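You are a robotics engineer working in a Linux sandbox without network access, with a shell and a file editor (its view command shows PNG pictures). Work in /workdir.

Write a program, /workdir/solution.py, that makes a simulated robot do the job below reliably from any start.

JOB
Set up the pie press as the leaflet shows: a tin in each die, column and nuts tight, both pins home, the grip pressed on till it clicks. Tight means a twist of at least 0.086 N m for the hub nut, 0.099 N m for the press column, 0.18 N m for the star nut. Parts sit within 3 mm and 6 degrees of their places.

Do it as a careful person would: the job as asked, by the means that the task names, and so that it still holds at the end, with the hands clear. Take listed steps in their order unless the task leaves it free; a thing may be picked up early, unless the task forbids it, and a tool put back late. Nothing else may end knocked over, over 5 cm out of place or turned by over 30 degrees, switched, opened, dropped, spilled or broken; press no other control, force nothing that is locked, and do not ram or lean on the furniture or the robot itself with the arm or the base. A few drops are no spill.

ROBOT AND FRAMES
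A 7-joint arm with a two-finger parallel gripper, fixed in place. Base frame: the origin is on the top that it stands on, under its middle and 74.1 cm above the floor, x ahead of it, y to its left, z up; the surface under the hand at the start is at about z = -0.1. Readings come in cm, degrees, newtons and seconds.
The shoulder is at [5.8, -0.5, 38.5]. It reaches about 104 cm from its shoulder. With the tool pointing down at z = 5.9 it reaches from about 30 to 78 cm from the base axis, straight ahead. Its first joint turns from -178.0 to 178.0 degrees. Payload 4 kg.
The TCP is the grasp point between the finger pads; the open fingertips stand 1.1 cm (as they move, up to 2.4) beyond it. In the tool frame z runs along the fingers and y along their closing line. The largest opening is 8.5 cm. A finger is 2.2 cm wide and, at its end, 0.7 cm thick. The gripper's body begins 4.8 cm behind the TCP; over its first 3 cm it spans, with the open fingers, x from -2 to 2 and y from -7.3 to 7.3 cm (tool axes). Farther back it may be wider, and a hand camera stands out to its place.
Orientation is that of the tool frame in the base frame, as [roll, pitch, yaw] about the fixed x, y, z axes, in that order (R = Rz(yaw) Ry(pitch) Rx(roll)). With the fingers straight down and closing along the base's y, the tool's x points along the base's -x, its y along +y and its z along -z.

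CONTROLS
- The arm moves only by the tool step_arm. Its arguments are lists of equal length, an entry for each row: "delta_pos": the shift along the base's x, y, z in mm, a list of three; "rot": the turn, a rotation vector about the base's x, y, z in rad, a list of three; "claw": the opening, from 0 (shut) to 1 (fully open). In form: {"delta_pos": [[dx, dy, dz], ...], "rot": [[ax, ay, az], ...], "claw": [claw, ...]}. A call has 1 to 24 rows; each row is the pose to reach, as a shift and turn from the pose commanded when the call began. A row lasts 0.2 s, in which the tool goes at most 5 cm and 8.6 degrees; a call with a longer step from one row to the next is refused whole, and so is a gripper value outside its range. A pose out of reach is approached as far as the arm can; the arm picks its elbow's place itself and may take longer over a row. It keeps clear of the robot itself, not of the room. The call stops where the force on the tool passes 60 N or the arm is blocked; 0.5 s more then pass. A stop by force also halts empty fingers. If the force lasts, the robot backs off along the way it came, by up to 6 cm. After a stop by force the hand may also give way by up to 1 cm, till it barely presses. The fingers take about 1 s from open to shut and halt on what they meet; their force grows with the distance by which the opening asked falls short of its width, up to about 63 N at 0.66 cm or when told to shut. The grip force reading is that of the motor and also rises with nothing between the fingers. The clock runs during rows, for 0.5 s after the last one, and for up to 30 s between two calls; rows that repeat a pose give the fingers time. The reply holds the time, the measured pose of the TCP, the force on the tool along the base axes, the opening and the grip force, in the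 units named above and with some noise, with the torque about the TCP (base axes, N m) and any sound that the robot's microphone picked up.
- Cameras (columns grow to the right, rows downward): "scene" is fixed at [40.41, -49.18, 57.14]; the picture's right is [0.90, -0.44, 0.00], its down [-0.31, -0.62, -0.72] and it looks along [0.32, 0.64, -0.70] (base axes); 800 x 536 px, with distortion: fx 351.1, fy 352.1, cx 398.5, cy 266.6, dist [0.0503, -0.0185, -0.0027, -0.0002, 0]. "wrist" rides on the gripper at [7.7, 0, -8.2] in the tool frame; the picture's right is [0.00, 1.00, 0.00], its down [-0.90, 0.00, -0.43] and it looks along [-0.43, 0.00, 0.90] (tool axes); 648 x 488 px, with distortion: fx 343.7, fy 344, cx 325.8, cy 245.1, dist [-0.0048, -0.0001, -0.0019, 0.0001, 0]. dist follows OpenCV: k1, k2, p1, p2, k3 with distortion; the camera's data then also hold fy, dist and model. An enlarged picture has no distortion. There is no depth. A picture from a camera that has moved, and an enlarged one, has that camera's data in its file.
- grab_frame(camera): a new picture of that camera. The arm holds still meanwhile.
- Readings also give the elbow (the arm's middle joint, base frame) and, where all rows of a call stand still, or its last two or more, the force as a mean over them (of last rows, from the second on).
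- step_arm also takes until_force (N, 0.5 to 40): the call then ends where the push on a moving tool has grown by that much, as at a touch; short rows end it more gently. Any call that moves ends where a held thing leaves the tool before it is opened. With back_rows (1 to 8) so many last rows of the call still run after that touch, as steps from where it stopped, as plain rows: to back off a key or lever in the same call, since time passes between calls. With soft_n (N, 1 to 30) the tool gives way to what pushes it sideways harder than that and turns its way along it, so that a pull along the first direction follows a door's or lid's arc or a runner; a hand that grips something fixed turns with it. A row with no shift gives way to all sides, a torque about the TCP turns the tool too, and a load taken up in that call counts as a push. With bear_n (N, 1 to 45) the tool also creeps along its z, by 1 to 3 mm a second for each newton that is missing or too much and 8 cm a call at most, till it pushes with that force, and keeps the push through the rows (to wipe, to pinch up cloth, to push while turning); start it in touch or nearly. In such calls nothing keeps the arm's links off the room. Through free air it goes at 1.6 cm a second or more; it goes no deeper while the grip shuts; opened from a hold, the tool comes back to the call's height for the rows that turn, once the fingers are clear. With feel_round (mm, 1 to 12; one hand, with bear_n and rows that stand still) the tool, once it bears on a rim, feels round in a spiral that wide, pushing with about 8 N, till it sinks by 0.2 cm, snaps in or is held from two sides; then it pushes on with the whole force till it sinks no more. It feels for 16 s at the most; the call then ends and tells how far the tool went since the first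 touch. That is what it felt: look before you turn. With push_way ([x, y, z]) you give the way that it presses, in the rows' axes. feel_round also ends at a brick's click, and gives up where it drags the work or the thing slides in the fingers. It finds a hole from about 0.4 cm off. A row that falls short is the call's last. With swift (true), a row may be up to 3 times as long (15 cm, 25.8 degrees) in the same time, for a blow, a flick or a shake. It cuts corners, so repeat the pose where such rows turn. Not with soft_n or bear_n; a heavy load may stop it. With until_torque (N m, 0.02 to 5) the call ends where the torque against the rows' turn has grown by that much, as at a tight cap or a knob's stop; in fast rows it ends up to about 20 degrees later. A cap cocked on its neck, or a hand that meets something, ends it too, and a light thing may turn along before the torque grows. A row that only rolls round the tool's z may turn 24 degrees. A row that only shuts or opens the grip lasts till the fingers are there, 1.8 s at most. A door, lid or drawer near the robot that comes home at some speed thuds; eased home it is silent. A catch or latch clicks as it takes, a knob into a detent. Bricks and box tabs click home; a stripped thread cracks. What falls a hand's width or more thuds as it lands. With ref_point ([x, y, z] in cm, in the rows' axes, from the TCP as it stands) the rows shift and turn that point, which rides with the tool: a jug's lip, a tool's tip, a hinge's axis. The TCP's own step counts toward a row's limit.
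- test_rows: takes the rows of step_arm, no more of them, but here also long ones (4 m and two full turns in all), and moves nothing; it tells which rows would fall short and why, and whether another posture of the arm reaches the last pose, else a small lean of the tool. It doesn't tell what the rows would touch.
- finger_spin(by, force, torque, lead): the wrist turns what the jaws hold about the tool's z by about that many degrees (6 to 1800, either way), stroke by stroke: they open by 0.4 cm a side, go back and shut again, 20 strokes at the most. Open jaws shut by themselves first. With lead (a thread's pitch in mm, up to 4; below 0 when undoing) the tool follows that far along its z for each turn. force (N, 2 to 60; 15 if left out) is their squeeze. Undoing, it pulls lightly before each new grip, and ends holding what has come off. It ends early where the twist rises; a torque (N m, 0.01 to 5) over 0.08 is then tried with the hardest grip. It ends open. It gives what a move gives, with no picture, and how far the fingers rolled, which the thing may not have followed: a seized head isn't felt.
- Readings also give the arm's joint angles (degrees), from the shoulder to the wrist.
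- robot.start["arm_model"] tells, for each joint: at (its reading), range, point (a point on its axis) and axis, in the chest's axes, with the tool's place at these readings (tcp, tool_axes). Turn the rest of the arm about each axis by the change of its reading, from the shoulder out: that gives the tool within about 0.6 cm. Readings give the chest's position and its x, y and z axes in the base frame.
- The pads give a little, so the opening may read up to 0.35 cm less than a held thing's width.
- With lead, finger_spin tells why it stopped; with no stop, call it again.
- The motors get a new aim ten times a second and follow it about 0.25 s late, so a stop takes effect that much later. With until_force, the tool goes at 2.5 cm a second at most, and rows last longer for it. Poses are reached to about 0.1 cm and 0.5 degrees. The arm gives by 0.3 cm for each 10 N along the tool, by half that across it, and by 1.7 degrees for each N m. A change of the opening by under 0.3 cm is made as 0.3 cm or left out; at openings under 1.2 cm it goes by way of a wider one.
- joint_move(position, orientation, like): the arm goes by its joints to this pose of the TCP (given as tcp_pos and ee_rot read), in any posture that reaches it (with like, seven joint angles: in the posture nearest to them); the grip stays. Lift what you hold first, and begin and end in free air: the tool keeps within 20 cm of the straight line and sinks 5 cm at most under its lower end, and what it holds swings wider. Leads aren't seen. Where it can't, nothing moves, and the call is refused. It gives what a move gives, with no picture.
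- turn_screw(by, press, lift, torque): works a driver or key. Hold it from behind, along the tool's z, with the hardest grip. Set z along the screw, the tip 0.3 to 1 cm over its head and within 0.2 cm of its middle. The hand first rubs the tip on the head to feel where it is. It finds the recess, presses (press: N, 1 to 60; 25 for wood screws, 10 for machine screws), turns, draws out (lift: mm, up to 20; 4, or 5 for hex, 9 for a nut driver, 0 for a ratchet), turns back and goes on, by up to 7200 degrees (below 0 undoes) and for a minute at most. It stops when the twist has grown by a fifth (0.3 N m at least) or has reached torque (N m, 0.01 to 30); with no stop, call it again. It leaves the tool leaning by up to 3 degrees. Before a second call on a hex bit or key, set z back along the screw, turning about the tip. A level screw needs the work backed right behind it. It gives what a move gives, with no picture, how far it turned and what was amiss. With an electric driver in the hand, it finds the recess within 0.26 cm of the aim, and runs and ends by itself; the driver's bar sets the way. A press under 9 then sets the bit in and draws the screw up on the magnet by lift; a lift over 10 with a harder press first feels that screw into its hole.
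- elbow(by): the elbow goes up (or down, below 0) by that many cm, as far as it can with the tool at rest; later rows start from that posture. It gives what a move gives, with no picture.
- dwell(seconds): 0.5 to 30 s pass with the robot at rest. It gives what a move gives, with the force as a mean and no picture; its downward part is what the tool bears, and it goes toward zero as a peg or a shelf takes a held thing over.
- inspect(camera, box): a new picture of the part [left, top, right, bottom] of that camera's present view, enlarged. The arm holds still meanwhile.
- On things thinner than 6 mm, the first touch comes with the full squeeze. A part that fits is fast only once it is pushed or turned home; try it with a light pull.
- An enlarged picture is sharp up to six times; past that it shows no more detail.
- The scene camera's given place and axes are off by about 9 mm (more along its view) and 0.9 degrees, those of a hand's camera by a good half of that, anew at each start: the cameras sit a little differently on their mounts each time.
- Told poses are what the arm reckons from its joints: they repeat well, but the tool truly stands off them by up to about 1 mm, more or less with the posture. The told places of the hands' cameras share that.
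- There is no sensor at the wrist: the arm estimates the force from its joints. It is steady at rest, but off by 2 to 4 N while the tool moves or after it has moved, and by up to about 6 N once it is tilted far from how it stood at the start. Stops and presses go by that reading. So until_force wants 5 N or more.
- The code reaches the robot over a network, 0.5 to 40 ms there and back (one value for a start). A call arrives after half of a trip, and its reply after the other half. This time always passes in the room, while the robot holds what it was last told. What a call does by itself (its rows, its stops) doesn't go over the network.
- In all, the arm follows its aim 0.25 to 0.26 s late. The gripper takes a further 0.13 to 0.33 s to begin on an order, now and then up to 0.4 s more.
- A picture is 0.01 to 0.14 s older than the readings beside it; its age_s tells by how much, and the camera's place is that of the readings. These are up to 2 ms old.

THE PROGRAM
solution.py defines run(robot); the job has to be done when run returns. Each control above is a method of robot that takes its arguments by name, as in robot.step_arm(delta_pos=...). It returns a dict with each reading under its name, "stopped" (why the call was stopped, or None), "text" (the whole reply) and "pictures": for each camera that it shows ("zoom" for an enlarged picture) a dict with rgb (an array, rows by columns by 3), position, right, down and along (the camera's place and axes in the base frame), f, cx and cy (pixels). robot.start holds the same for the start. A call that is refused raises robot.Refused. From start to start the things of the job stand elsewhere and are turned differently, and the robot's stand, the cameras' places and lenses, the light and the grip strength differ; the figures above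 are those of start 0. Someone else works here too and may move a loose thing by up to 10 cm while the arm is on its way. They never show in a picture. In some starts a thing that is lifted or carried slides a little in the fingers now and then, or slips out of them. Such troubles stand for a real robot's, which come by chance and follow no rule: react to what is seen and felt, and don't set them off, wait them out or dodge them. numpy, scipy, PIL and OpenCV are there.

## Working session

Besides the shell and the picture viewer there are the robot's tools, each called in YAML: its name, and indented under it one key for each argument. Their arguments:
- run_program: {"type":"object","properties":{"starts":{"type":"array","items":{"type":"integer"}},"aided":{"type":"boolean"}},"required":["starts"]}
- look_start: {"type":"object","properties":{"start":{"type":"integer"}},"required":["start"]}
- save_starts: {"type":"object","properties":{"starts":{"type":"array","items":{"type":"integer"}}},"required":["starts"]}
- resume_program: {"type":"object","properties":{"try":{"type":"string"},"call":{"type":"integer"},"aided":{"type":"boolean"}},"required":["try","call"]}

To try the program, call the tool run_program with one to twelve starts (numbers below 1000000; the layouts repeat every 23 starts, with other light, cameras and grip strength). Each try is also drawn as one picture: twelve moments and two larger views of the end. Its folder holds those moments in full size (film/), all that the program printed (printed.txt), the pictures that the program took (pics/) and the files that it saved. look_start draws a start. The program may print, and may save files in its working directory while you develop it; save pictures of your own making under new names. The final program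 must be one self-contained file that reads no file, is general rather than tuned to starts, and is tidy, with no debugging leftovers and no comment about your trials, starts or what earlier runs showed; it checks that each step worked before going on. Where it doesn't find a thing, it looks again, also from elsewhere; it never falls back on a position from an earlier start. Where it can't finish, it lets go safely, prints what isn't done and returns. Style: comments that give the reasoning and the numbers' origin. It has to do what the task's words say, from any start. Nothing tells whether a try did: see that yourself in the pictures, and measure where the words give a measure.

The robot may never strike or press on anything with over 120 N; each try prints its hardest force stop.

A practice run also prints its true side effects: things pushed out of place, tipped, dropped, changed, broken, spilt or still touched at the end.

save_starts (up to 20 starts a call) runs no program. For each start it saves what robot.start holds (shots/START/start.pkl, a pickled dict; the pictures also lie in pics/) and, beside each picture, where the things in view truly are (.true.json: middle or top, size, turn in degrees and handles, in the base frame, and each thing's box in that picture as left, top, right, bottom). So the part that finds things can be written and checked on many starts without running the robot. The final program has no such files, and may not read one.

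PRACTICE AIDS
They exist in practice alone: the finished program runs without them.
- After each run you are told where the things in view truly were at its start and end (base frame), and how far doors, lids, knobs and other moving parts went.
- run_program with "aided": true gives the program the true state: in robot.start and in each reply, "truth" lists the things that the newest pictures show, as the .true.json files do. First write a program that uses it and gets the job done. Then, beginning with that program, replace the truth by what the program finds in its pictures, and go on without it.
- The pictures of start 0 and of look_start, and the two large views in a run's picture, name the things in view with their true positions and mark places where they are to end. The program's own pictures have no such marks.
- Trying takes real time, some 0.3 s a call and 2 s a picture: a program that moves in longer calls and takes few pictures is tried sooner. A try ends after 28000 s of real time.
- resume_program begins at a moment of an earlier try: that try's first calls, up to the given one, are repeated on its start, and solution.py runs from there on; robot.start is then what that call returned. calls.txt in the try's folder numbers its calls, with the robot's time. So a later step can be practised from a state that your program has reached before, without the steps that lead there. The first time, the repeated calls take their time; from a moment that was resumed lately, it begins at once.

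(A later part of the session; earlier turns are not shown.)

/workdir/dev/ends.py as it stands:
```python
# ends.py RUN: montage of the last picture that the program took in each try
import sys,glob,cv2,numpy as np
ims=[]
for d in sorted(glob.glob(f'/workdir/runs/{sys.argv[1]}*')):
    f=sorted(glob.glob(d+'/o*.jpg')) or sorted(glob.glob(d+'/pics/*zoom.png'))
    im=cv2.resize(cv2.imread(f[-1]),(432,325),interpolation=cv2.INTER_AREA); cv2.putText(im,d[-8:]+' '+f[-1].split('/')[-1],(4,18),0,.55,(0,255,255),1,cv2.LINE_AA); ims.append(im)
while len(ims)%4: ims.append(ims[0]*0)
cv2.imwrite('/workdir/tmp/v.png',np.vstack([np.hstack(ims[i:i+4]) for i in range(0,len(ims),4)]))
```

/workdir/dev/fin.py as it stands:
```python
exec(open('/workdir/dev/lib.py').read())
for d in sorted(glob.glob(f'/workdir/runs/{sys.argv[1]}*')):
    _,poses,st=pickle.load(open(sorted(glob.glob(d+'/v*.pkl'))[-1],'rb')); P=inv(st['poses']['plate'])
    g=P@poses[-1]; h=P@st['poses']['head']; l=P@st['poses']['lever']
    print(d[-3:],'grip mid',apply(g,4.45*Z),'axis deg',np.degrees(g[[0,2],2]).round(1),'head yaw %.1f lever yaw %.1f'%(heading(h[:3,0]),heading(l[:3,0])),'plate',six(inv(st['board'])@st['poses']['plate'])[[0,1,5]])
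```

run_program:
  starts: [160,161,162,163,164,165,166,167,168,169,170,171]

```text
start 160: the program ran to its end; ended at 1728 s after 758 calls; force stops 0; side effects: none; picture: runs/038_start160/film.png
truly, at the start (base frame, cm): thrust washer middle [70.2, -20.2, 1.7], turned 134.0 degrees; turntable middle [80.0, -32.3, 3.3], turned 134.0 degrees; index pin middle [60.6, 13.1, 3.0], turned 134.0 degrees; pie die middle [97.4, -24.4, 2.1], turned 134.0 degrees; pie tin middle [43.1, 31.6, 1.8], turned 134.0 degrees; pie die middle [91.1, -18.0, 2.1], turned 134.0 degrees; pie tin middle [49.4, 25.2, 1.8], turned 134.0 degrees; pie die middle [84.8, -11.5, 2.1], turned 134.0 degrees; pie tin middle [55.7, 18.8, 1.8], turned 134.0 degrees; pie die middle [75.6, -13.6, 2.1], turned 134.0 degrees; pie tin middle [37.0, 25.7, 1.8], turned 134.0 degrees; column sleeve middle [36.5, 3.4, 3.8], turned 134.0 degrees; press punch middle [31.0, 19.7, 5.6], turned 134.0 degrees; press head middle [33.7, 11.2, 3.9], turned 134.0 degrees; press lever middle [49.5, 5.0, 2.2], turned 134.0 degrees; pivot pin middle [44.5, 19.5, 2.3], turned 25.0 degrees
truly, at the end (base frame, cm): turntable middle [61.2, -5.3, 4.6], turned 136.0 degrees; index pin middle [61.1, 1.7, 3.6], turned 137.0 degrees; pie die middle [57.3, -1.6, 4.3], turned 129.0 degrees; pie tin middle [64.9, -1.5, 5.3], turned 106.0 degrees; pie die middle [65.0, -1.5, 4.3], turned 76.0 degrees; pie tin middle [65.0, -9.1, 5.2], turned 89.0 degrees; pie die middle [65.1, -9.1, 4.3], turned -130.0 degrees; pie tin middle [57.4, -9.2, 5.2], turned 104.0 degrees; pie die middle [57.5, -9.3, 4.2], turned 85.0 degrees; pie tin middle [57.2, -1.6, 5.2], turned 61.0 degrees; column sleeve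 middle [52.7, -13.6, 6.4], turned 117.0 degrees; press punch middle [57.3, -9.1, 9.1], turned 97.0 degrees; press head middle [54.9, -11.4, 12.7], turned 135.0 degrees; press lever middle [57.5, -8.9, 14.6], turned 135.0 degrees; pivot pin middle [54.7, -10.9, 14.7], turned -136.0 degrees; hub nut middle [61.1, -5.3, 7.3], turned 158.0 degrees
Setback at the die 4: the die 4 is not in the fingers.
Setback at the grip: the tin 4 is out of its place.
Setback at the tin 4: the tin 4 sits askew.
The pie press is set up.

start 161: the program ran to its end; ended at 1548 s after 649 calls; force stops 0; side effects: none; picture: runs/038_start161/film.png
truly, at the start (base frame, cm): thrust washer middle [70.9, -26.1, 2.3], turned 130.0 degrees; turntable middle [79.7, -38.9, 3.9], turned 130.0 degrees; index pin middle [63.8, 7.9, 3.7], turned 130.0 degrees; pie die middle [97.7, -32.2, 2.7], turned 130.0 degrees; pie tin middle [47.7, 27.7, 2.5], turned 130.0 degrees; pie die middle [91.9, -25.4, 2.7], turned 130.0 degrees; pie tin middle [53.5, 20.8, 2.5], turned 130.0 degrees; pie die middle [86.1, -18.5, 2.7], turned 130.0 degrees; pie tin middle [59.4, 13.9, 2.5], turned 130.0 degrees; pie die middle [76.7, -19.8, 2.7], turned 130.0 degrees; pie tin middle [41.2, 22.2, 2.5], turned 130.0 degrees; column sleeve middle [39.0, 0.0, 4.5], turned 130.0 degrees; press punch middle [34.8, 16.7, 6.2], turned 130.0 degrees; press head middle [36.9, 8.0, 4.6], turned 130.0 degrees; press lever middle [52.2, 0.6, 2.9], turned 130.0 degrees; pivot pin middle [48.3, 15.4, 3.0], turned 20.0 degrees
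truly, at the end (base frame, cm): turntable middle [63.0, -10.5, 5.2], turned 131.0 degrees; index pin middle [63.5, -3.5, 4.2], turned 131.0 degrees; pie die middle [59.4, -6.5, 4.9], turned 129.0 degrees; pie tin middle [67.0, -7.0, 5.9], turned 92.0 degrees; pie die middle [67.1, -7.0, 5.0], turned 70.0 degrees; pie tin middle [66.5, -14.6, 5.9], turned 80.0 degrees; pie die middle [66.5, -14.6, 4.9], turned 90.0 degrees; pie tin middle [58.9, -14.0, 5.8], turned 91.0 degrees; pie die middle [58.9, -14.1, 4.9], turned 49.0 degrees; pie tin middle [59.4, -6.6, 5.9], turned 73.0 degrees; column sleeve middle [53.9, -18.1, 7.1], turned 114.0 degrees; press punch middle [58.9, -14.0, 9.7], turned 91.0 degrees; press head middle [56.3, -16.2, 13.3], turned 130.0 degrees; press lever middle [59.1, -13.8, 15.2], turned 130.0 degrees; pivot pin middle [56.2, -15.7, 15.4], turned -141.0 degrees; hub nut middle [63.0, -10.5, 8.0], turned 152.0 degrees
Setback at the turntable: the turntable is not in the fingers.
Setback at the star nut: the star nut is not in the fingers.
The pie press is set up.

start 162: the program ran to its end; ended at 1519 s after 631 calls; force stops 0; side effects: none; picture: runs/038_start162/film.png
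truly, at the start (base frame, cm): thrust washer middle [73.1, -12.1, 1.6], turned 142.0 degrees; turntable middle [84.4, -22.8, 3.2], turned 142.0 degrees; index pin middle [59.2, 19.7, 3.0], turned 142.0 degrees; pie die middle [100.6, -12.6, 2.0], turned 142.0 degrees; pie tin middle [39.5, 35.9, 1.8], turned 142.0 degrees; pie die middle [93.5, -7.1, 2.0], turned 142.0 degrees; pie tin middle [46.6, 30.3, 1.8], turned 142.0 degrees; pie die middle [86.4, -1.5, 2.0], turned 142.0 degrees; pie tin middle [53.6, 24.8, 1.8], turned 142.0 degrees; pie die middle [77.5, -4.7, 2.0], turned 142.0 degrees; pie tin middle [34.2, 29.2, 1.8], turned 142.0 degrees; column sleeve middle [36.6, 7.0, 3.7], turned 142.0 degrees; press punch middle [29.0, 22.5, 5.5], turned 142.0 degrees; press head middle [32.8, 14.4, 3.9], turned 142.0 degrees; press lever middle [49.3, 10.3, 2.2], turned 142.0 degrees; pivot pin middle [42.5, 24.0, 2.3], turned 32.0 degrees
truly, at the end (base frame, cm): turntable middle [62.1, 1.5, 4.5], turned 142.0 degrees; index pin middle [61.3, 8.5, 3.5], turned 142.0 degrees; pie die middle [57.9, 4.8, 4.2], turned 141.0 degrees; pie tin middle [65.4, 5.8, 5.2], turned 115.0 degrees; pie die middle [65.5, 5.8, 4.2], turned 77.0 degrees; pie tin middle [66.4, -1.7, 5.1], turned 86.0 degrees; pie die middle [66.4, -1.8, 4.2], turned 104.0 degrees; pie tin middle [59.0, -2.8, 5.1], turned 92.0 degrees; pie die middle [58.9, -2.7, 4.2], turned 82.0 degrees; pie tin middle [57.9, 4.9, 5.1], turned 85.0 degrees; column sleeve middle [54.9, -7.7, 6.3], turned 134.0 degrees; press punch middle [58.9, -2.7, 9.0], turned 102.0 degrees; press head middle [56.8, -5.3, 12.6], turned 142.0 degrees; press lever middle [59.1, -2.5, 14.5], turned 142.0 degrees; pivot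 pin middle [56.6, -4.9, 14.6], turned -121.0 degrees; hub nut middle [62.2, 1.6, 7.2], turned 163.0 degrees
Setback at the turntable: the turntable is not in the fingers.
The pie press is set up.

start 163: the program ran to its end; ended at 1403 s after 585 calls; force stops 0; side effects: none; picture: runs/038_start163/film.png
truly, at the start (base frame, cm): thrust washer middle [74.5, -13.3, 2.0], turned 140.0 degrees; turntable middle [85.4, -24.3, 3.6], turned 140.0 degrees; index pin middle [61.6, 18.9, 3.3], turned 140.0 degrees; pie die middle [102.0, -14.7, 2.4], turned 140.0 degrees; pie tin middle [42.3, 35.6, 2.1], turned 140.0 degrees; pie die middle [95.0, -8.9, 2.4], turned 140.0 degrees; pie tin middle [49.2, 29.8, 2.1], turned 140.0 degrees; pie die middle [88.1, -3.2, 2.4], turned 140.0 degrees; pie tin middle [56.1, 24.1, 2.1], turned 140.0 degrees; pie die middle [79.2, -6.1, 2.4], turned 140.0 degrees; pie tin middle [36.9, 29.1, 2.1], turned 140.0 degrees; column sleeve middle [38.6, 6.9, 4.1], turned 140.0 degrees; press punch middle [31.4, 22.5, 5.8], turned 140.0 degrees; press head middle [35.1, 14.4, 4.2], turned 140.0 degrees; press lever middle [51.4, 9.8, 2.5], turned 140.0 degrees; pivot pin middle [45.0, 23.6, 2.6], turned 30.0 degrees
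truly, at the end (base frame, cm): turntable middle [64.0, 0.7, 4.8], turned 140.0 degrees; index pin middle [63.3, 7.6, 3.8], turned 141.0 degrees; pie die middle [59.9, 4.1, 4.5], turned 141.0 degrees; pie tin middle [67.5, 4.7, 5.5], turned 111.0 degrees; pie die middle [67.4, 4.7, 4.6], turned 80.0 degrees; pie tin middle [68.2, -2.8, 5.5], turned 88.0 degrees; pie die middle [68.1, -2.8, 4.6], turned 100.0 degrees; pie tin middle [60.6, -3.5, 5.4], turned 100.0 degrees; pie die middle [60.5, -3.5, 4.5], turned 68.0 degrees; pie tin middle [59.8, 4.1, 5.5], turned 82.0 degrees; column sleeve middle [56.5, -8.4, 6.7], turned 130.0 degrees; press punch middle [60.6, -3.5, 9.3], turned 99.0 degrees; press head middle [58.4, -6.0, 13.0], turned 140.0 degrees; press lever middle [60.7, -3.3, 14.9], turned 140.0 degrees; pivot pin middle [58.2, -5.6, 15.0], turned -131.0 degrees; hub nut middle [64.0, 0.7, 7.6], turned 162.0 degrees
The pie press is set up.

start 164: the program ran to its end; ended at 1411 s after 593 calls; force stops 0; side effects: none; picture: runs/038_start164/film.png
truly, at the start (base frame, cm): thrust washer middle [69.5, -23.2, 1.5], turned 131.0 degrees; turntable middle [78.6, -35.9, 3.1], turned 131.0 degrees; index pin middle [61.9, 10.6, 2.8], turned 131.0 degrees; pie die middle [96.4, -29.0, 1.9], turned 131.0 degrees; pie tin middle [45.6, 30.1, 1.6], turned 131.0 degrees; pie die middle [90.5, -22.2, 1.9], turned 131.0 degrees; pie tin middle [51.5, 23.4, 1.6], turned 131.0 degrees; pie die middle [84.6, -15.4, 1.9], turned 131.0 degrees; pie tin middle [57.4, 16.6, 1.6], turned 131.0 degrees; pie die middle [75.3, -16.9, 1.9], turned 131.0 degrees; pie tin middle [39.1, 24.6, 1.6], turned 131.0 degrees; column sleeve middle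 [37.3, 2.4, 3.6], turned 131.0 degrees; press punch middle [32.7, 19.0, 5.3], turned 131.0 degrees; press head middle [35.0, 10.3, 3.7], turned 131.0 degrees; press lever middle [50.4, 3.2, 2.0], turned 131.0 degrees; pivot pin middle [46.3, 17.9, 2.1], turned 21.0 degrees
truly, at the end (base frame, cm): turntable middle [61.4, -7.8, 4.3], turned 131.0 degrees; index pin middle [61.9, -0.8, 3.3], turned 131.0 degrees; pie die middle [57.9, -3.8, 4.1], turned 131.0 degrees; pie tin middle [65.5, -4.2, 5.0], turned 104.0 degrees; pie die middle [65.5, -4.3, 4.1], turned 73.0 degrees; pie tin middle [64.9, -11.9, 5.0], turned 77.0 degrees; pie die middle [64.9, -11.9, 4.0], turned 93.0 degrees; pie tin middle [57.4, -11.4, 5.0], turned 89.0 degrees; pie die middle [57.3, -11.3, 4.0], turned 73.0 degrees; pie tin middle [57.8, -3.8, 5.0], turned 74.0 degrees; column sleeve middle [52.5, -15.5, 6.2], turned 124.0 degrees; press punch middle [57.3, -11.4, 8.9], turned 90.0 degrees; press head middle [54.8, -13.6, 12.5], turned 131.0 degrees; press lever middle [57.5, -11.2, 14.4], turned 131.0 degrees; pivot pin middle [54.6, -13.1, 14.4], turned -131.0 degrees; hub nut middle [61.4, -7.8, 7.1], turned 156.0 degrees
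The pie press is set up.

start 165: the program ran to its end; ended at 1444 s after 607 calls; force stops 0; side effects: none; picture: runs/038_start165/film.png
truly, at the start (base frame, cm): thrust washer middle [74.6, -15.8, 2.3], turned 137.0 degrees; turntable middle [84.8, -27.5, 3.9], turned 137.0 degrees; index pin middle [63.6, 17.1, 3.6], turned 137.0 degrees; pie die middle [101.9, -18.8, 2.7], turned 137.0 degrees; pie tin middle [45.3, 34.9, 2.4], turned 137.0 degrees; pie die middle [95.3, -12.7, 2.7], turned 137.0 degrees; pie tin middle [51.9, 28.8, 2.4], turned 137.0 degrees; pie die middle [88.8, -6.5, 2.7], turned 137.0 degrees; pie tin middle [58.5, 22.6, 2.4], turned 137.0 degrees; pie die middle [79.6, -8.9, 2.7], turned 137.0 degrees; pie tin middle [39.5, 28.7, 2.4], turned 137.0 degrees; column sleeve middle [39.9, 6.4, 4.4], turned 137.0 degrees; press punch middle [33.7, 22.5, 6.2], turned 137.0 degrees; press head middle [36.8, 14.2, 4.5], turned 137.0 degrees; press lever middle [52.9, 8.6, 2.8], turned 137.0 degrees; pivot pin middle [47.3, 22.8, 2.9], turned 27.0 degrees
truly, at the end (base frame, cm): turntable middle [64.9, -1.3, 5.2], turned 137.0 degrees; index pin middle [64.6, 5.7, 4.1], turned 138.0 degrees; pie die middle [60.9, 2.3, 4.9], turned 138.0 degrees; pie tin middle [68.5, 2.8, 5.8], turned 108.0 degrees; pie die middle [68.6, 2.7, 4.9], turned 68.0 degrees; pie tin middle [68.8, -4.9, 5.8], turned 83.0 degrees; pie die middle [68.9, -4.9, 4.9], turned -133.0 degrees; pie tin middle [61.2, -5.1, 5.8], turned 97.0 degrees; pie die middle [61.3, -5.2, 4.8], turned 49.0 degrees; pie tin middle [61.0, 2.4, 5.8], turned 81.0 degrees; column sleeve middle [56.8, -9.9, 7.0], turned 120.0 degrees; press punch middle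 [61.2, -5.2, 9.7], turned 98.0 degrees; press head middle [58.9, -7.6, 13.3], turned 137.0 degrees; press lever middle [61.4, -5.0, 15.2], turned 137.0 degrees; pivot pin middle [58.7, -7.2, 15.3], turned -132.0 degrees; hub nut middle [64.9, -1.2, 7.9], turned 147.0 degrees
The pie press is set up.

start 166: the program ran to its end; ended at 1394 s after 597 calls; force stops 0; side effects: none; picture: runs/038_start166/film.png
truly, at the start (base frame, cm): thrust washer middle [74.2, -10.5, 1.7], turned 140.0 degrees; turntable middle [85.1, -21.6, 3.3], turned 140.0 degrees; index pin middle [61.3, 21.7, 3.1], turned 140.0 degrees; pie die middle [101.6, -11.9, 2.1], turned 140.0 degrees; pie tin middle [42.1, 38.4, 1.9], turned 140.0 degrees; pie die middle [94.7, -6.2, 2.1], turned 140.0 degrees; pie tin middle [49.0, 32.7, 1.9], turned 140.0 degrees; pie die middle [87.8, -0.4, 2.1], turned 140.0 degrees; pie tin middle [55.9, 26.9, 1.9], turned 140.0 degrees; pie die middle [78.8, -3.3, 2.1], turned 140.0 degrees; pie tin middle [36.6, 31.9, 1.9], turned 140.0 degrees; column sleeve middle [38.3, 9.7, 3.8], turned 140.0 degrees; press punch middle [31.2, 25.4, 5.6], turned 140.0 degrees; press head middle [34.8, 17.2, 4.0], turned 140.0 degrees; press lever middle [51.1, 12.6, 2.3], turned 140.0 degrees; pivot pin middle [44.7, 26.5, 2.4], turned 30.0 degrees
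truly, at the end (base frame, cm): turntable middle [63.7, 3.4, 4.6], turned 140.0 degrees; index pin middle [63.0, 10.4, 3.6], turned 140.0 degrees; pie die middle [59.5, 6.8, 4.3], turned 139.0 degrees; pie tin middle [67.1, 7.6, 5.3], turned 112.0 degrees; pie die middle [67.2, 7.5, 4.3], turned 73.0 degrees; pie tin middle [67.8, -0.1, 5.3], turned 84.0 degrees; pie die middle [67.9, -0.1, 4.3], turned 103.0 degrees; pie tin middle [60.1, -0.7, 5.2], turned 85.0 degrees; pie die middle [60.2, -0.7, 4.3], turned 63.0 degrees; pie tin middle [59.5, 6.9, 5.2], turned 84.0 degrees; column sleeve middle [56.1, -5.6, 6.5], turned 144.0 degrees; press punch middle [60.2, -0.7, 9.1], turned 100.0 degrees; press head middle [58.1, -3.3, 12.7], turned 140.0 degrees; press lever middle [60.4, -0.5, 14.6], turned 140.0 degrees; pivot pin middle [57.9, -2.8, 14.8], turned -129.0 degrees; hub nut middle [63.7, 3.5, 7.3], turned 152.0 degrees
The pie press is set up.

start 167: the program ran to its end; ended at 1405 s after 590 calls; force stops 0; side effects: none; picture: runs/038_start167/film.png
truly, at the start (base frame, cm): thrust washer middle [74.0, -13.5, 1.6], turned 141.0 degrees; turntable middle [85.1, -24.4, 3.2], turned 141.0 degrees; index pin middle [60.8, 18.6, 2.9], turned 141.0 degrees; pie die middle [101.5, -14.6, 2.0], turned 141.0 degrees; pie tin middle [41.4, 35.1, 1.7], turned 141.0 degrees; pie die middle [94.6, -8.9, 2.0], turned 141.0 degrees; pie tin middle [48.4, 29.4, 1.7], turned 141.0 degrees; pie die middle [87.6, -3.2, 2.0], turned 141.0 degrees; pie tin middle [55.4, 23.7, 1.7], turned 141.0 degrees; pie die middle [78.6, -6.3, 2.0], turned 141.0 degrees; pie tin middle [36.0, 28.5, 1.7], turned 141.0 degrees; column sleeve middle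 [37.9, 6.3, 3.7], turned 141.0 degrees; press punch middle [30.7, 21.9, 5.4], turned 141.0 degrees; press head middle [34.4, 13.8, 3.8], turned 141.0 degrees; press lever middle [50.7, 9.4, 2.1], turned 141.0 degrees; pivot pin middle [44.2, 23.2, 2.2], turned 31.0 degrees
truly, at the end (base frame, cm): turntable middle [63.4, 0.4, 4.4], turned 141.0 degrees; index pin middle [62.7, 7.3, 3.5], turned 141.0 degrees; pie die middle [59.2, 3.7, 4.1], turned 139.0 degrees; pie tin middle [66.7, 4.6, 5.2], turned 115.0 degrees; pie die middle [66.8, 4.6, 4.2], turned 78.0 degrees; pie tin middle [67.6, -3.1, 5.1], turned 87.0 degrees; pie die middle [67.6, -3.0, 4.1], turned 105.0 degrees; pie tin middle [60.0, -3.8, 5.0], turned 103.0 degrees; pie die middle [60.0, -3.8, 4.1], turned 78.0 degrees; pie tin middle [59.3, 3.7, 5.1], turned 85.0 degrees; column sleeve middle [56.0, -8.7, 6.3], turned 126.0 degrees; press punch middle [60.0, -3.8, 8.9], turned 102.0 degrees; press head middle [57.9, -6.4, 12.6], turned 141.0 degrees; press lever middle [60.1, -3.6, 14.5], turned 141.0 degrees; pivot pin middle [57.7, -5.9, 14.6], turned -129.0 degrees; hub nut middle [63.4, 0.4, 7.2], turned 162.0 degrees
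The pie press is set up.

start 168: the program ran to its end; ended at 1454 s after 602 calls; force stops 0; side effects: none; picture: runs/038_start168/film.png
truly, at the start (base frame, cm): thrust washer middle [69.4, -24.5, 2.3], turned 131.0 degrees; turntable middle [78.5, -37.1, 3.9], turned 131.0 degrees; index pin middle [61.6, 9.3, 3.6], turned 131.0 degrees; pie die middle [96.3, -30.1, 2.7], turned 131.0 degrees; pie tin middle [45.1, 28.7, 2.4], turned 131.0 degrees; pie die middle [90.4, -23.3, 2.7], turned 131.0 degrees; pie tin middle [51.0, 22.0, 2.4], turned 131.0 degrees; pie die middle [84.4, -16.6, 2.7], turned 131.0 degrees; pie tin middle [57.0, 15.2, 2.4], turned 131.0 degrees; pie die middle [75.1, -18.1, 2.7], turned 131.0 degrees; pie tin middle [38.7, 23.1, 2.4], turned 131.0 degrees; column sleeve middle [37.0, 0.9, 4.4], turned 131.0 degrees; press punch middle [32.3, 17.5, 6.1], turned 131.0 degrees; press head middle [34.7, 8.9, 4.5], turned 131.0 degrees; press lever middle [50.1, 1.8, 2.8], turned 131.0 degrees; pivot pin middle [45.9, 16.5, 2.9], turned 22.0 degrees
truly, at the end (base frame, cm): turntable middle [61.1, -9.1, 5.1], turned 131.0 degrees; index pin middle [61.6, -2.1, 4.1], turned 131.0 degrees; pie die middle [57.6, -5.1, 4.8], turned 130.0 degrees; pie tin middle [65.3, -5.5, 5.8], turned 92.0 degrees; pie die middle [65.2, -5.6, 4.9], turned 71.0 degrees; pie tin middle [64.8, -13.1, 5.8], turned 77.0 degrees; pie die middle [64.7, -13.2, 4.8], turned 93.0 degrees; pie tin middle [57.1, -12.7, 5.7], turned 90.0 degrees; pie die middle [57.1, -12.7, 4.8], turned 70.0 degrees; pie tin middle [57.6, -5.1, 5.8], turned 71.0 degrees; column sleeve middle [52.3, -16.9, 7.0], turned 104.0 degrees; press punch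 middle [57.1, -12.7, 9.6], turned 92.0 degrees; press head middle [54.6, -14.9, 13.3], turned 132.0 degrees; press lever middle [57.3, -12.5, 15.2], turned 131.0 degrees; pivot pin middle [54.5, -14.4, 15.3], turned -139.0 degrees; hub nut middle [61.2, -9.1, 7.9], turned 153.0 degrees
The pie press is set up.

start 169: the program ran to its end; ended at 1414 s after 593 calls; force stops 0; side effects: none; picture: runs/038_start169/film.png
truly, at the start (base frame, cm): thrust washer middle [71.5, -17.6, 2.3], turned 136.0 degrees; turntable middle [81.6, -29.4, 3.9], turned 136.0 degrees; index pin middle [60.8, 15.4, 3.6], turned 136.0 degrees; pie die middle [98.8, -20.9, 2.7], turned 136.0 degrees; pie tin middle [42.7, 33.3, 2.4], turned 136.0 degrees; pie die middle [92.3, -14.7, 2.7], turned 136.0 degrees; pie tin middle [49.2, 27.1, 2.4], turned 136.0 degrees; pie die middle [85.8, -8.5, 2.7], turned 136.0 degrees; pie tin middle [55.7, 20.9, 2.4], turned 136.0 degrees; pie die middle [76.6, -10.8, 2.7], turned 136.0 degrees; pie tin middle [36.8, 27.2, 2.4], turned 136.0 degrees; column sleeve middle [37.0, 4.9, 4.4], turned 136.0 degrees; press punch middle [31.0, 21.0, 6.2], turned 136.0 degrees; press head middle [34.0, 12.7, 4.5], turned 136.0 degrees; press lever middle [50.0, 6.9, 2.8], turned 136.0 degrees; pivot pin middle [44.6, 21.2, 2.9], turned 26.0 degrees
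truly, at the end (base frame, cm): turntable middle [61.9, -3.0, 5.2], turned 135.0 degrees; index pin middle [61.8, 4.0, 4.2], turned 136.0 degrees; pie die middle [58.1, 0.7, 4.9], turned 136.0 degrees; pie tin middle [65.7, 0.8, 5.9], turned 108.0 degrees; pie die middle [65.7, 0.8, 4.9], turned 72.0 degrees; pie tin middle [65.8, -6.7, 5.8], turned 86.0 degrees; pie die middle [65.7, -6.8, 4.9], turned 99.0 degrees; pie tin middle [58.2, -6.8, 5.8], turned 95.0 degrees; pie die middle [58.2, -6.8, 4.8], turned 75.0 degrees; pie tin middle [58.1, 0.8, 5.8], turned 76.0 degrees; column sleeve middle [53.8, -11.5, 7.0], turned 121.0 degrees; press punch middle [58.2, -6.9, 9.7], turned 96.0 degrees; press head middle [55.9, -9.3, 13.3], turned 136.0 degrees; press lever middle [58.5, -6.7, 15.2], turned 136.0 degrees; pivot pin middle [55.7, -8.9, 15.3], turned -134.0 degrees; hub nut middle [62.0, -3.0, 7.9], turned 161.0 degrees
The pie press is set up.

start 170: the program ran to its end; ended at 1604 s after 691 calls; force stops 0; side effects: none; picture: runs/038_start170/film.png
truly, at the start (base frame, cm): thrust washer middle [71.6, -15.8, 2.3], turned 138.0 degrees; turntable middle [82.1, -27.3, 3.9], turned 138.0 degrees; index pin middle [60.0, 16.9, 3.7], turned 138.0 degrees; pie die middle [99.0, -18.3, 2.7], turned 138.0 degrees; pie tin middle [41.3, 34.3, 2.5], turned 138.0 degrees; pie die middle [92.3, -12.2, 2.7], turned 138.0 degrees; pie tin middle [48.0, 28.3, 2.5], turned 138.0 degrees; pie die middle [85.6, -6.2, 2.7], turned 138.0 degrees; pie tin middle [54.7, 22.2, 2.5], turned 138.0 degrees; pie die middle [76.6, -8.8, 2.7], turned 138.0 degrees; pie tin middle [35.7, 28.0, 2.5], turned 138.0 degrees; column sleeve middle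 [36.5, 5.7, 4.5], turned 138.0 degrees; press punch middle [30.0, 21.6, 6.2], turned 138.0 degrees; press head middle [33.3, 13.3, 4.6], turned 138.0 degrees; press lever middle [49.4, 8.1, 2.9], turned 138.0 degrees; pivot pin middle [43.5, 22.2, 3.0], turned 28.0 degrees
truly, at the end (base frame, cm): turntable middle [61.6, -1.5, 5.2], turned 138.0 degrees; index pin middle [61.3, 5.5, 4.2], turned 138.0 degrees; pie die middle [57.6, 2.1, 4.9], turned 138.0 degrees; pie tin middle [65.2, 2.6, 5.9], turned 111.0 degrees; pie die middle [65.3, 2.6, 5.0], turned 79.0 degrees; pie tin middle [65.7, -5.0, 5.9], turned 88.0 degrees; pie die middle [65.7, -5.1, 4.9], turned 98.0 degrees; pie tin middle [58.1, -5.5, 5.8], turned 108.0 degrees; pie die middle [58.1, -5.5, 4.9], turned 89.0 degrees; pie tin middle [57.6, 2.1, 5.9], turned 78.0 degrees; column sleeve middle [53.7, -10.3, 7.1], turned 118.0 degrees; press punch middle [58.1, -5.6, 9.7], turned 98.0 degrees; press head middle [55.8, -8.0, 13.3], turned 138.0 degrees; press lever middle [58.3, -5.3, 15.2], turned 138.0 degrees; pivot pin middle [55.6, -7.5, 15.4], turned -131.0 degrees; hub nut middle [61.7, -1.5, 8.0], turned 159.0 degrees
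Setback at the turntable: the turntable is not in the fingers.
Setback at the tin 3: the tin 3 is not in the fingers.
Setback at the lever: the lever does not show in the fingers.
The pie press is set up.

start 171: the program ran to its end; ended at 1472 s after 600 calls; force stops 0; side effects: none; picture: runs/038_start171/film.png
truly, at the start (base frame, cm): thrust washer middle [71.3, -23.5, 2.2], turned 131.0 degrees; turntable middle [80.4, -36.1, 3.8], turned 131.0 degrees; index pin middle [63.7, 10.4, 3.6], turned 131.0 degrees; pie die middle [98.2, -29.2, 2.6], turned 131.0 degrees; pie tin middle [47.3, 29.9, 2.4], turned 131.0 degrees; pie die middle [92.3, -22.4, 2.6], turned 131.0 degrees; pie tin middle [53.2, 23.1, 2.4], turned 131.0 degrees; pie die middle [86.4, -15.6, 2.6], turned 131.0 degrees; pie tin middle [59.1, 16.3, 2.4], turned 131.0 degrees; pie die middle [77.1, -17.1, 2.6], turned 131.0 degrees; pie tin middle [40.9, 24.3, 2.4], turned 131.0 degrees; column sleeve middle [39.0, 2.1, 4.4], turned 131.0 degrees; press punch middle [34.5, 18.7, 6.1], turned 131.0 degrees; press head middle [36.7, 10.1, 4.5], turned 131.0 degrees; press lever middle [52.1, 3.0, 2.8], turned 131.0 degrees; pivot pin middle [48.0, 17.7, 2.9], turned 21.0 degrees
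truly, at the end (base frame, cm): turntable middle [63.1, -8.1, 5.1], turned 131.0 degrees; index pin middle [63.6, -1.0, 4.1], turned 131.0 degrees; pie die middle [59.6, -4.0, 4.8], turned 131.0 degrees; pie tin middle [67.2, -4.4, 5.8], turned 104.0 degrees; pie die middle [67.2, -4.5, 4.9], turned 71.0 degrees; pie tin middle [66.6, -12.0, 5.8], turned 81.0 degrees; pie die middle [66.6, -12.1, 4.8], turned 91.0 degrees; pie tin middle [59.0, -11.5, 5.7], turned 89.0 degrees; pie die middle [59.1, -11.6, 4.8], turned 53.0 degrees; pie tin middle [59.5, -4.0, 5.8], turned 74.0 degrees; column sleeve middle [54.3, -15.8, 7.0], turned 113.0 degrees; press punch middle [59.1, -11.6, 9.6], turned 92.0 degrees; press head middle [56.6, -13.8, 13.2], turned 131.0 degrees; press lever middle [59.3, -11.4, 15.1], turned 131.0 degrees; pivot pin middle [56.4, -13.3, 15.3], turned -140.0 degrees; hub nut middle [63.1, -8.0, 7.9], turned 141.0 degrees
The pie press is set up.
```

```bash
cd /workdir && cp -r src old/src_038 && python3 dev/fin.py 038 && grep -n "tin 4\|PRINT" runs/038_start160/log.txt | cut -c1-260 | head -50; python3 dev/ends.py 038
```

```text
160 grip mid [ 0.01 -1.13 11.72] axis deg [ 0.2 -3.1] head yaw 0.2 lever yaw -0.4 plate [0. 0. 0.]
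161 grip mid [-0.04 -1.16 11.76] axis deg [ 0.1 -2. ] head yaw -0.0 lever yaw -0.3 plate [0. 0. 0.]
162 grip mid [-0.11 -1.1  11.96] axis deg [-0.2 -1.1] head yaw -0.2 lever yaw -0.4 plate [0. 0. 0.]
163 grip mid [-0.02 -1.12 11.67] axis deg [-0.2 -3.1] head yaw -0.3 lever yaw -0.3 plate [0. 0. 0.]
164 grip mid [-0.08 -1.05 11.85] axis deg [-0.2 -1.7] head yaw -0.3 lever yaw -1.0 plate [0. 0. 0.]
165 grip mid [-0.15 -1.12 11.85] axis deg [-0.3 -2. ] head yaw -0.2 lever yaw -0.7 plate [0. 0. 0.]
166 grip mid [-0.   -1.14 11.81] axis deg [-0.2 -1.9] head yaw -0.1 lever yaw -0.3 plate [0. 0. 0.]
167 grip mid [ 0.03 -1.14 11.72] axis deg [ 0.2 -2.7] head yaw -0.0 lever yaw 0.9 plate [0. 0. 0.]
168 grip mid [-0.01 -1.09 11.75] axis deg [-0.2 -2. ] head yaw 0.1 lever yaw 0.0 plate [0. 0. 0.]
169 grip mid [-0.06 -1.11 11.76] axis deg [-0.1 -2.3] head yaw -0.0 lever yaw -0.1 plate [0. 0. 0.]
170 grip mid [-0.07 -1.11 11.79] axis deg [-0.2 -2.2] head yaw -0.4 lever yaw -0.4 plate [0. 0. 0.]
171 grip mid [ 0.05 -1.13 11.79] axis deg [-0.  -1.8] head yaw -0.2 lever yaw 0.9 plate [0. 0. 0.]
140:PRINT Setback at the die 4: the die 4 is not in the fingers.
198:take tin 4 hold 0 lean 0 twist 25 cost 1.2 load 0.63 call 438
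199: s88 tin 4 [0.65, 0.91] [ 0.1  -0.   -0.    0.    0.   -5.39] WIDE [ 0.11  0.03  0.05 -0.46  0.24 -1.83] 
201: h89 tin 4 [0.79, 0.79] [-0.02 -0.01  0.01  0.04  0.02  0.  ] 
202: h90 tin 4 [0.77, 0.77] [ 0.02 -0.    0.    0.01  0.01  0.  ] 
205: h91 tin 4 [0.75, 0.76, 0.66] [ 0.03  0.02  0.02  0.   -0.04  0.  ] 
206: s92 tin 4 [0.85] [-0.01 -0.12  0.03 -0.02  0.14  0.  ] 
314: visit tin 4
315: s142 tin 4 [0.82, 0.8] [-0.05 -0.26  0.    0.    0.    0.69] 
316: s143 tin 4 [0.86] [-0.06 -0.26  0.    0.    0.   -0.01] 
317: s144 tin 4 [0.8, 0.84] [-0.08 -0.27  0.    0.    0.    0.64] 
318:SEARCH tin 4 call 671 lost [ 5.4  -0.01  2.73] ax[0. 0. 1.]
325: FOUND tin 4 [5.25 0.26 2.74] ax[0. 0. 1.] 
326:PRINT Setback at the grip: the tin 4 is out of its place.
331:take tin 4 hold 1 lean 0 twist 125 cost 9.7 load 0.73 call 693
332: s148 tin 4 [0.75, 0.8] [ 0.01  0.03 -0.   -0.    0.   -0.95] 
334: h149 tin 4 [0.76, 0.78] [-0.02 -0.02 -0.02 -0.1  -0.33 -0.  ] 
335: h150 tin 4 [0.79, 0.8] [-0.01  0.01  0.02 -0.08  0.16 -0.  ] 
338: h151 tin 4 [0.76, 0.76, 0.63] [ 0.02 -0.01 -0.01 -0.05 -0.17 -0.  ] 
339: s152 tin 4 [0.85] [-0.09 -0.26  0.02 -0.02 -0.13  0.01] 
340:PRINT Setback at the tin 4: the tin 4 sits askew.
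346:SEARCH tin 4 call 717 lost [5.28 0.25 2.75] ax[0. 0. 1.]
351: FOUND tin 4 [5.26 0.27 2.74] ax[-0.    0.01  1.  ] 
356:take tin 4 hold 1 lean 15 twist 139 cost 8.7 load 0.69 call 731
357: s160 tin 4 [0.8, 0.57] [ 0.04 -0.    0.    0.   -0.   -2.09] 
359: h161 tin 4 [0.68, 0.72, 0.56, 0.71] [-0.02 -0.01 -0.04  0.13 -0.6  -0.03] 
360: h162 tin 4 [0.78, 0.79] [ 0.03 -0.02  0.01  0.09  0.18 -0.02] 
363: h163 tin 4 [0.78, 0.79] [-0.06  0.01 -0.    0.11 -0.16 -0.03] 
364: s164 tin 4 [0.85] [-0.09 -0.15  0.01 -0.02 -0.17 -0.01] 
369: visit tin 4
370: s167 tin 4 [0.78, 0.83] [-0.08 -0.12  0.    0.    0.   -1.29] 
373:PRINT The pie press is set up.
```

View /workdir/tmp/v.png

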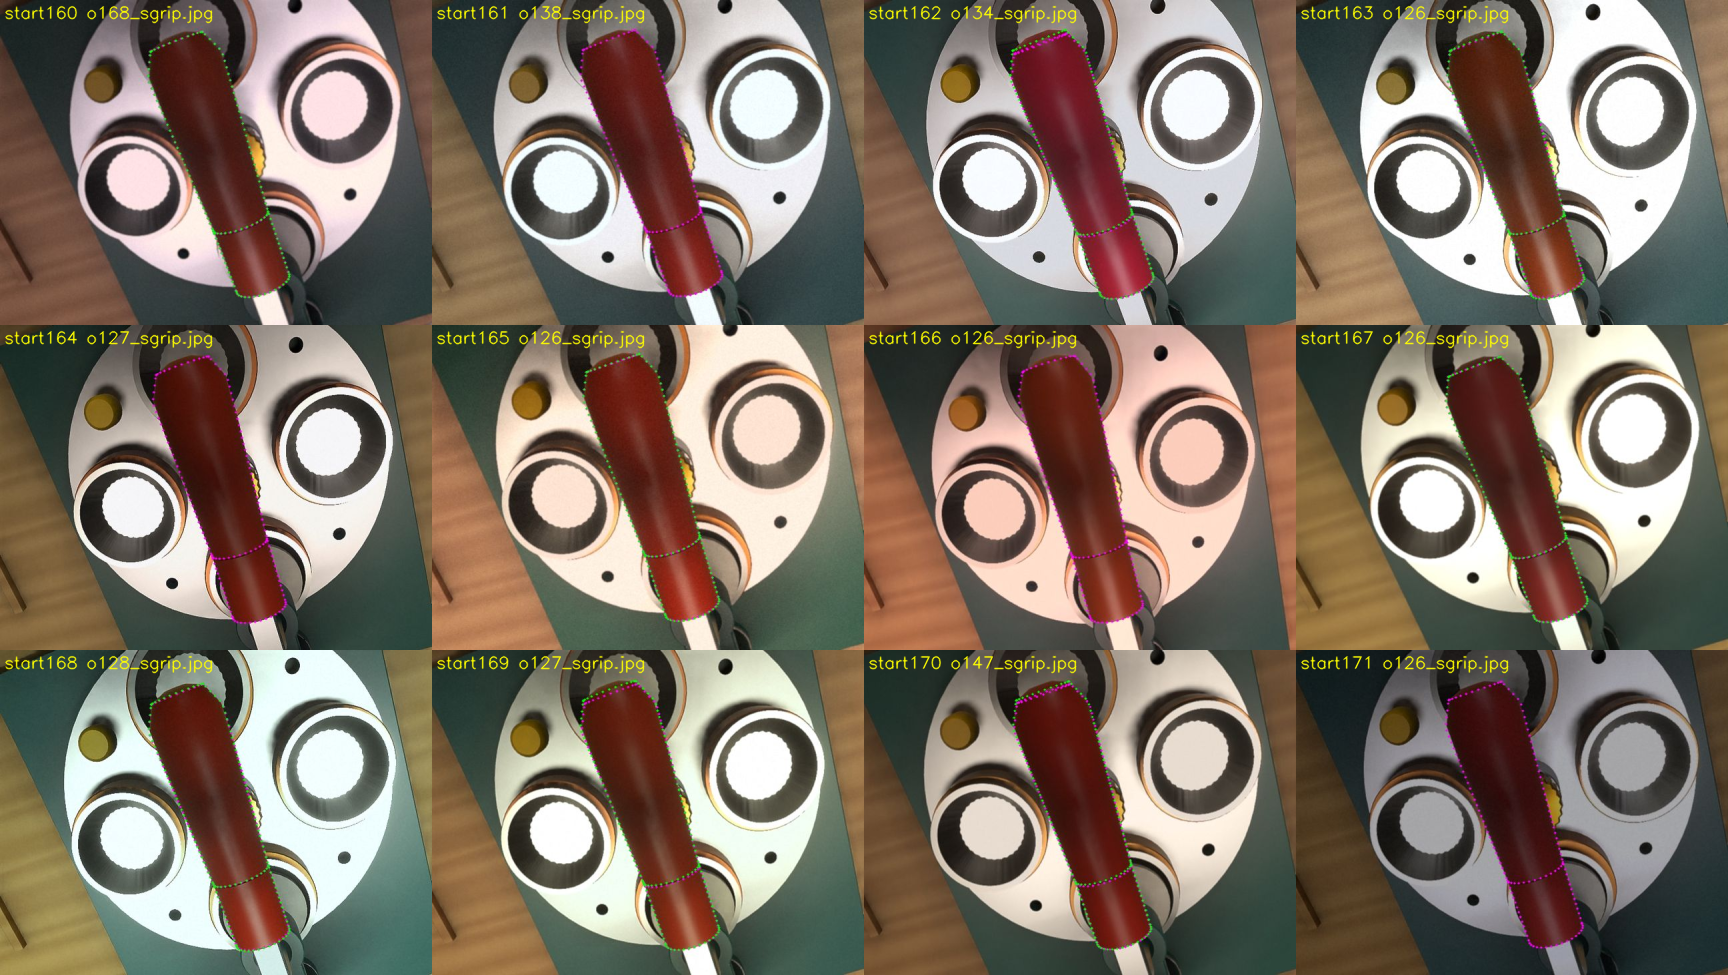

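```bash
cd /workdir && sed -n '88,250p' runs/038_start160/log.txt | grep -v "gripped\|!call.*joint_move\|^ h[0-9]\| plate " | cut -c1-170; ls runs/038_start160/film | head -20
```

```text
take die 1 hold 0 lean 10 twist 95 cost 2.6 load 0.92 call 197
 s39 die 1 [0.8, 0.8] [-0.   -0.06 -0.    0.    0.    0.24] 
 offer42 [-0.04 -0.01  0.07] [ 15  60  40  82 -32  57  65]
 push [-0.04 -0.08  0.18]  dF [0.85 0.58 4.6 ] 5.89 41.7 call 210
 s44 die 1 [0.78, 0.85] [ 0.18  0.03 -0.06  0.05 -0.07  0.91] WIDE [ 0.1  -0.02 -0.13  0.59 -0.64  1.4 ] 
=== state die1 call 221 t 642.1 real 1135
take die 2 hold 0 lean 20 twist 13 cost 4.5 load 0.94 call 222
 s45 die 2 [0.09, 0.1] [-0.19 -0.48 -0.    0.    0.    0.  ] NONE [ 0.56  0.61  0.3   9.89 -5.17  0.06] 
SEARCH die 2 call 225 lost [-21.  -12.5  -0.4] ax[0. 0. 1.]
=== state c232 call 232 t 662.7 real 1165
 HINTS46 [-22.  -5.  -1.]1.00 [-21. -16.  -1.]0.96 [-20. -10.   1.]0.88
  g47 [-22.    -5.    -1.25] [0.65 0.56 0.55 0.54] [-21.63  -3.9    0.43] ax[ 0.05  0.04 -1.  ]  cpu 7
  x48 0.49  
  x49 0.81  snapped
 FOUND die 2 [-21.68  -3.94  -0.41] ax[-0.  0.  1.] 
take die 2 hold 0 lean 10 twist 31 cost 2.6 load 0.94 call 243
 s50 die 2 [0.7, 0.71] [-0.01  0.02 -0.   -0.    0.   -0.  ] 
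 offer53 [-0.01 -0.09  0.01] [ -2  63  24  63 -32  66 145]
 push [ 0.01 -0.07  0.3 ]  dF [-0.25 -0.58  4.9 ] 5.81 38.9 call 260
 s55 die 2 [0.73, 0.79] [ 0.05 -0.02 -0.05  0.18  0.05 -0.29] 
=== state die2 call 271 t 733.1 real 1266
take die 3 hold 0 lean 35 twist -4 cost 10.6 load 0.96 call 272
 s56 die 3 [0.82] [ 0.01 -0.1  -0.    0.    0.   -0.13] 
 offer59 [-0.03 -0.06  0.09] [ 50  82  74  82 -50  53 -58]
 push [-0.01 -0.04  0.24]  dF [ 2.25 -0.63  5.5 ] 5.78 41.2 call 288
 s61 die 3 [0.85] [ 0.03 -0.01  0.01  0.01  0.02  0.  ] 
=== state die3 call 304 t 781.4 real 1324
take die 4 hold 0 lean 55 twist 0 cost 15.8 load 0.98 call 305
 s62 die 4 [0.8, 0.83] [-0.01 -0.12 -0.    0.    0.   -0.31] 
  !call 315 step_arm {'stopped': 'stopped in row 7: the held thing left the tool; the commanded pose is now the measured one'} [-28.8, 79.9, -35.2, 70.1, -31.4, -29.0, 60
PRINT Setback at the die 4: the die 4 is not in the fingers.
LET GO call 316
=== state c326 call 326 t 819.5 real 1354
 HINTS64 [-39. -10.   1.]0.89 [-37. -15.  -1.]0.79 [-33. -10.  -1.]0.72 [-43. -18.  -3.]0.52
SEARCH die 4 call 327 lost [-29.53  -9.79   2.97] ax[0. 0. 1.]
  g65 [-39.   -10.     1.44] [0.84 0.73 0.61 0.57] [-35.13 -11.18  -0.31] ax[0.01 0.   1.  ]  cpu 6
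  x66 0.7  snapped
 FOUND die 4 [-35.12 -11.19  -0.41] ax[-0. -0.  1.] 
take die 4 hold 0 lean 50 twist 1 cost 12.0 load 0.96 call 335
 s67 die 4 [0.81, 0.85] [ 0.04 -0.    0.   -0.   -0.   -0.01] 
 offer70 [0. 0. 0.] [-21  73 -42 134 -30 -84  32]
 push [ 0.05 -0.03  0.27]  dF [-0.34  0.37  5.  ] 5.66 37.9 call 352
 s72 die 4 [0.89] [ 0.   -0.06  0.02 -0.01  0.02 -0.  ] 
=== state die4 call 364 t 892.2 real 1434
take tin 1 hold 0 lean 0 twist 24 cost 1.7 load 0.75 call 365
 s73 tin 1 [0.68, 0.86] [ 0.08 -0.03 -0.    0.    0.   -6.1 ] WIDE [ 0.09 -0.02  0.02 -0.16  0.56 -3.11] 
 offer [-0.  0.  0.] [ 14  55  42  92 -45  51  50]
 push [ 0.03 -0.04 -0.02]  dF [ 1.55  0.58 -0.1 ] 5.02 19.1 call 377
 s77 tin 1 [0.85] [ 0.03 -0.02  0.06 -0.02  0.18 -0.01] 
=== state tin1 call 388 t 929.4 real 1474
take tin 2 hold 0 lean 0 twist 24 cost 1.1 load 0.72 call 389
 s78 tin 2 [0.74, 0.83] [ 0.1  -0.   -0.    0.    0.   -5.03] WIDE [ 0.09 -0.   -0.01 -0.35  0.28 -4.35] 
 offer [0. 0. 0.] [ 11  62  43  73 -43  61  41]
 push [0.05 0.01 0.02]  dF [-0.37  0.77  0.7 ] 5.05 17.3 call 401
 s82 tin 2 [0.85] [ 0.01  0.02  0.04 -0.01  0.16  0.  ] 
=== state tin2 call 412 t 964.8 real 1507
take tin 3 hold 0 lean 0 twist 24 cost 0.9 load 0.71 call 413
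 s83 tin 3 [0.64, 0.76] [ 0.12 -0.   -0.    0.    0.   -2.33] WIDE [ 0.12 -0.   -0.   -0.38  0.21  4.66] 
 offer [0. 0. 0.] [ 16  59  35  74 -35  57  59]
 push [ 0.04 -0.01 -0.06]  dF [0.52 1.21 0.7 ] 4.86 16.1 call 426
 s87 tin 3 [0.84] [ 0.02  0.03  0.03 -0.09  0.13  0.  ] 
=== state tin3 call 437 t 1001.3 real 1551
take tin 4 hold 0 lean 0 twist 25 cost 1.2 load 0.63 call 438
 s88 tin 4 [0.65, 0.91] [ 0.1  -0.   -0.    0.    0.   -5.39] WIDE [ 0.11  0.03  0.05 -0.46  0.24 -1.83] 
 offer [-0.  0.  0.] [ 22  54  41  93 -44  50  41]
 push [0.06 0.04 0.05]  dF [ 0.01 -0.41  2.2 ] 4.79 20.4 call 457
 s92 tin 4 [0.85] [-0.01 -0.12  0.03 -0.02  0.14  0.  ] 
=== state tin4 call 469 t 1048.2 real 1606
take punch hold 0 lean 0 twist 26 cost 0.2 load 0.55 call 470
 s93 punch [0.83] [ 0.11  0.09 -0.    0.    0.    0.01] 
 offer [-0.  0.  0.] [ 12  47  39  89 -34  55  62]
 push [ 0.02 -0.06  0.07]  dF [0.86 0.73 2.7 ] 1.18 37.8 call 483
 s97 punch [0.78, 0.81] [ 0.04  0.01  0.05  0.11 -0.16  0.  ] 
=== state punch call 494 t 1089.5 real 1669
take head hold 0 lean 0 twist 23 cost 1.0 load 0.53 call 495
 s98 head [0.7, 0.71] [ 0.07  0.08 -0.    0.    0.   -0.01] 
 offer [0. 0. 0.] [  8  37  36  89 -25  60  79]
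 push [ 0.01 -0.03  0.39] STOP dF [-1.13  0.13  0.5 ] 2.2 42.2 call 507
 s102 head [0.69, 0.72] [-0.01  0.01  0.02  0.01  0.03  0.11] 
=== state head call 518 t 1139.1 real 1763
 s103 head [0.73] [ 0.   -0.    0.02  0.19  0.   -0.  ] 
  head at [ 0.   11.8   7.02  0.19  0.    0.1 ] board yaw 134.6
take lever hold 0 lean 0 twist 39 cost 2.5 load 0.65 call 522
 s104 lever [0.75] [0.07 0.02 0.   0.   0.   0.24] 
 offer [0. 0. 0.] [ 12  44  39  88 -31  59  80]
 push [-0.04 -0.01  0.08]  dF [ 1.28 -1.55  0.11] 0.99 42.0 call 534
 push [-0.06 -0.07  0.03]  dF [-0.92  0.07  0.8 ] 0.99 41.7 call 536
 s108 lever [0.76] [ 0.05 -0.01  0.03 -0.01  0.01 -0.25] 
=== state lever call 546 t 1179.2 real 1815
take star nut hold 0 lean 5 twist -22 cost 2.0 load 0.49 call 547
 s109 star nut [0.75, 0.75] [ 0.07  0.1  -0.    0.    0.    0.08] 
00_0s.png
01_33s.png
02_63s.png
03_200s.png
04_254s.png
05_332s.png
06_574s.png
07_713s.png
08_885s.png
09_1091s.png
10_1478s.png
11_1728s.png
```

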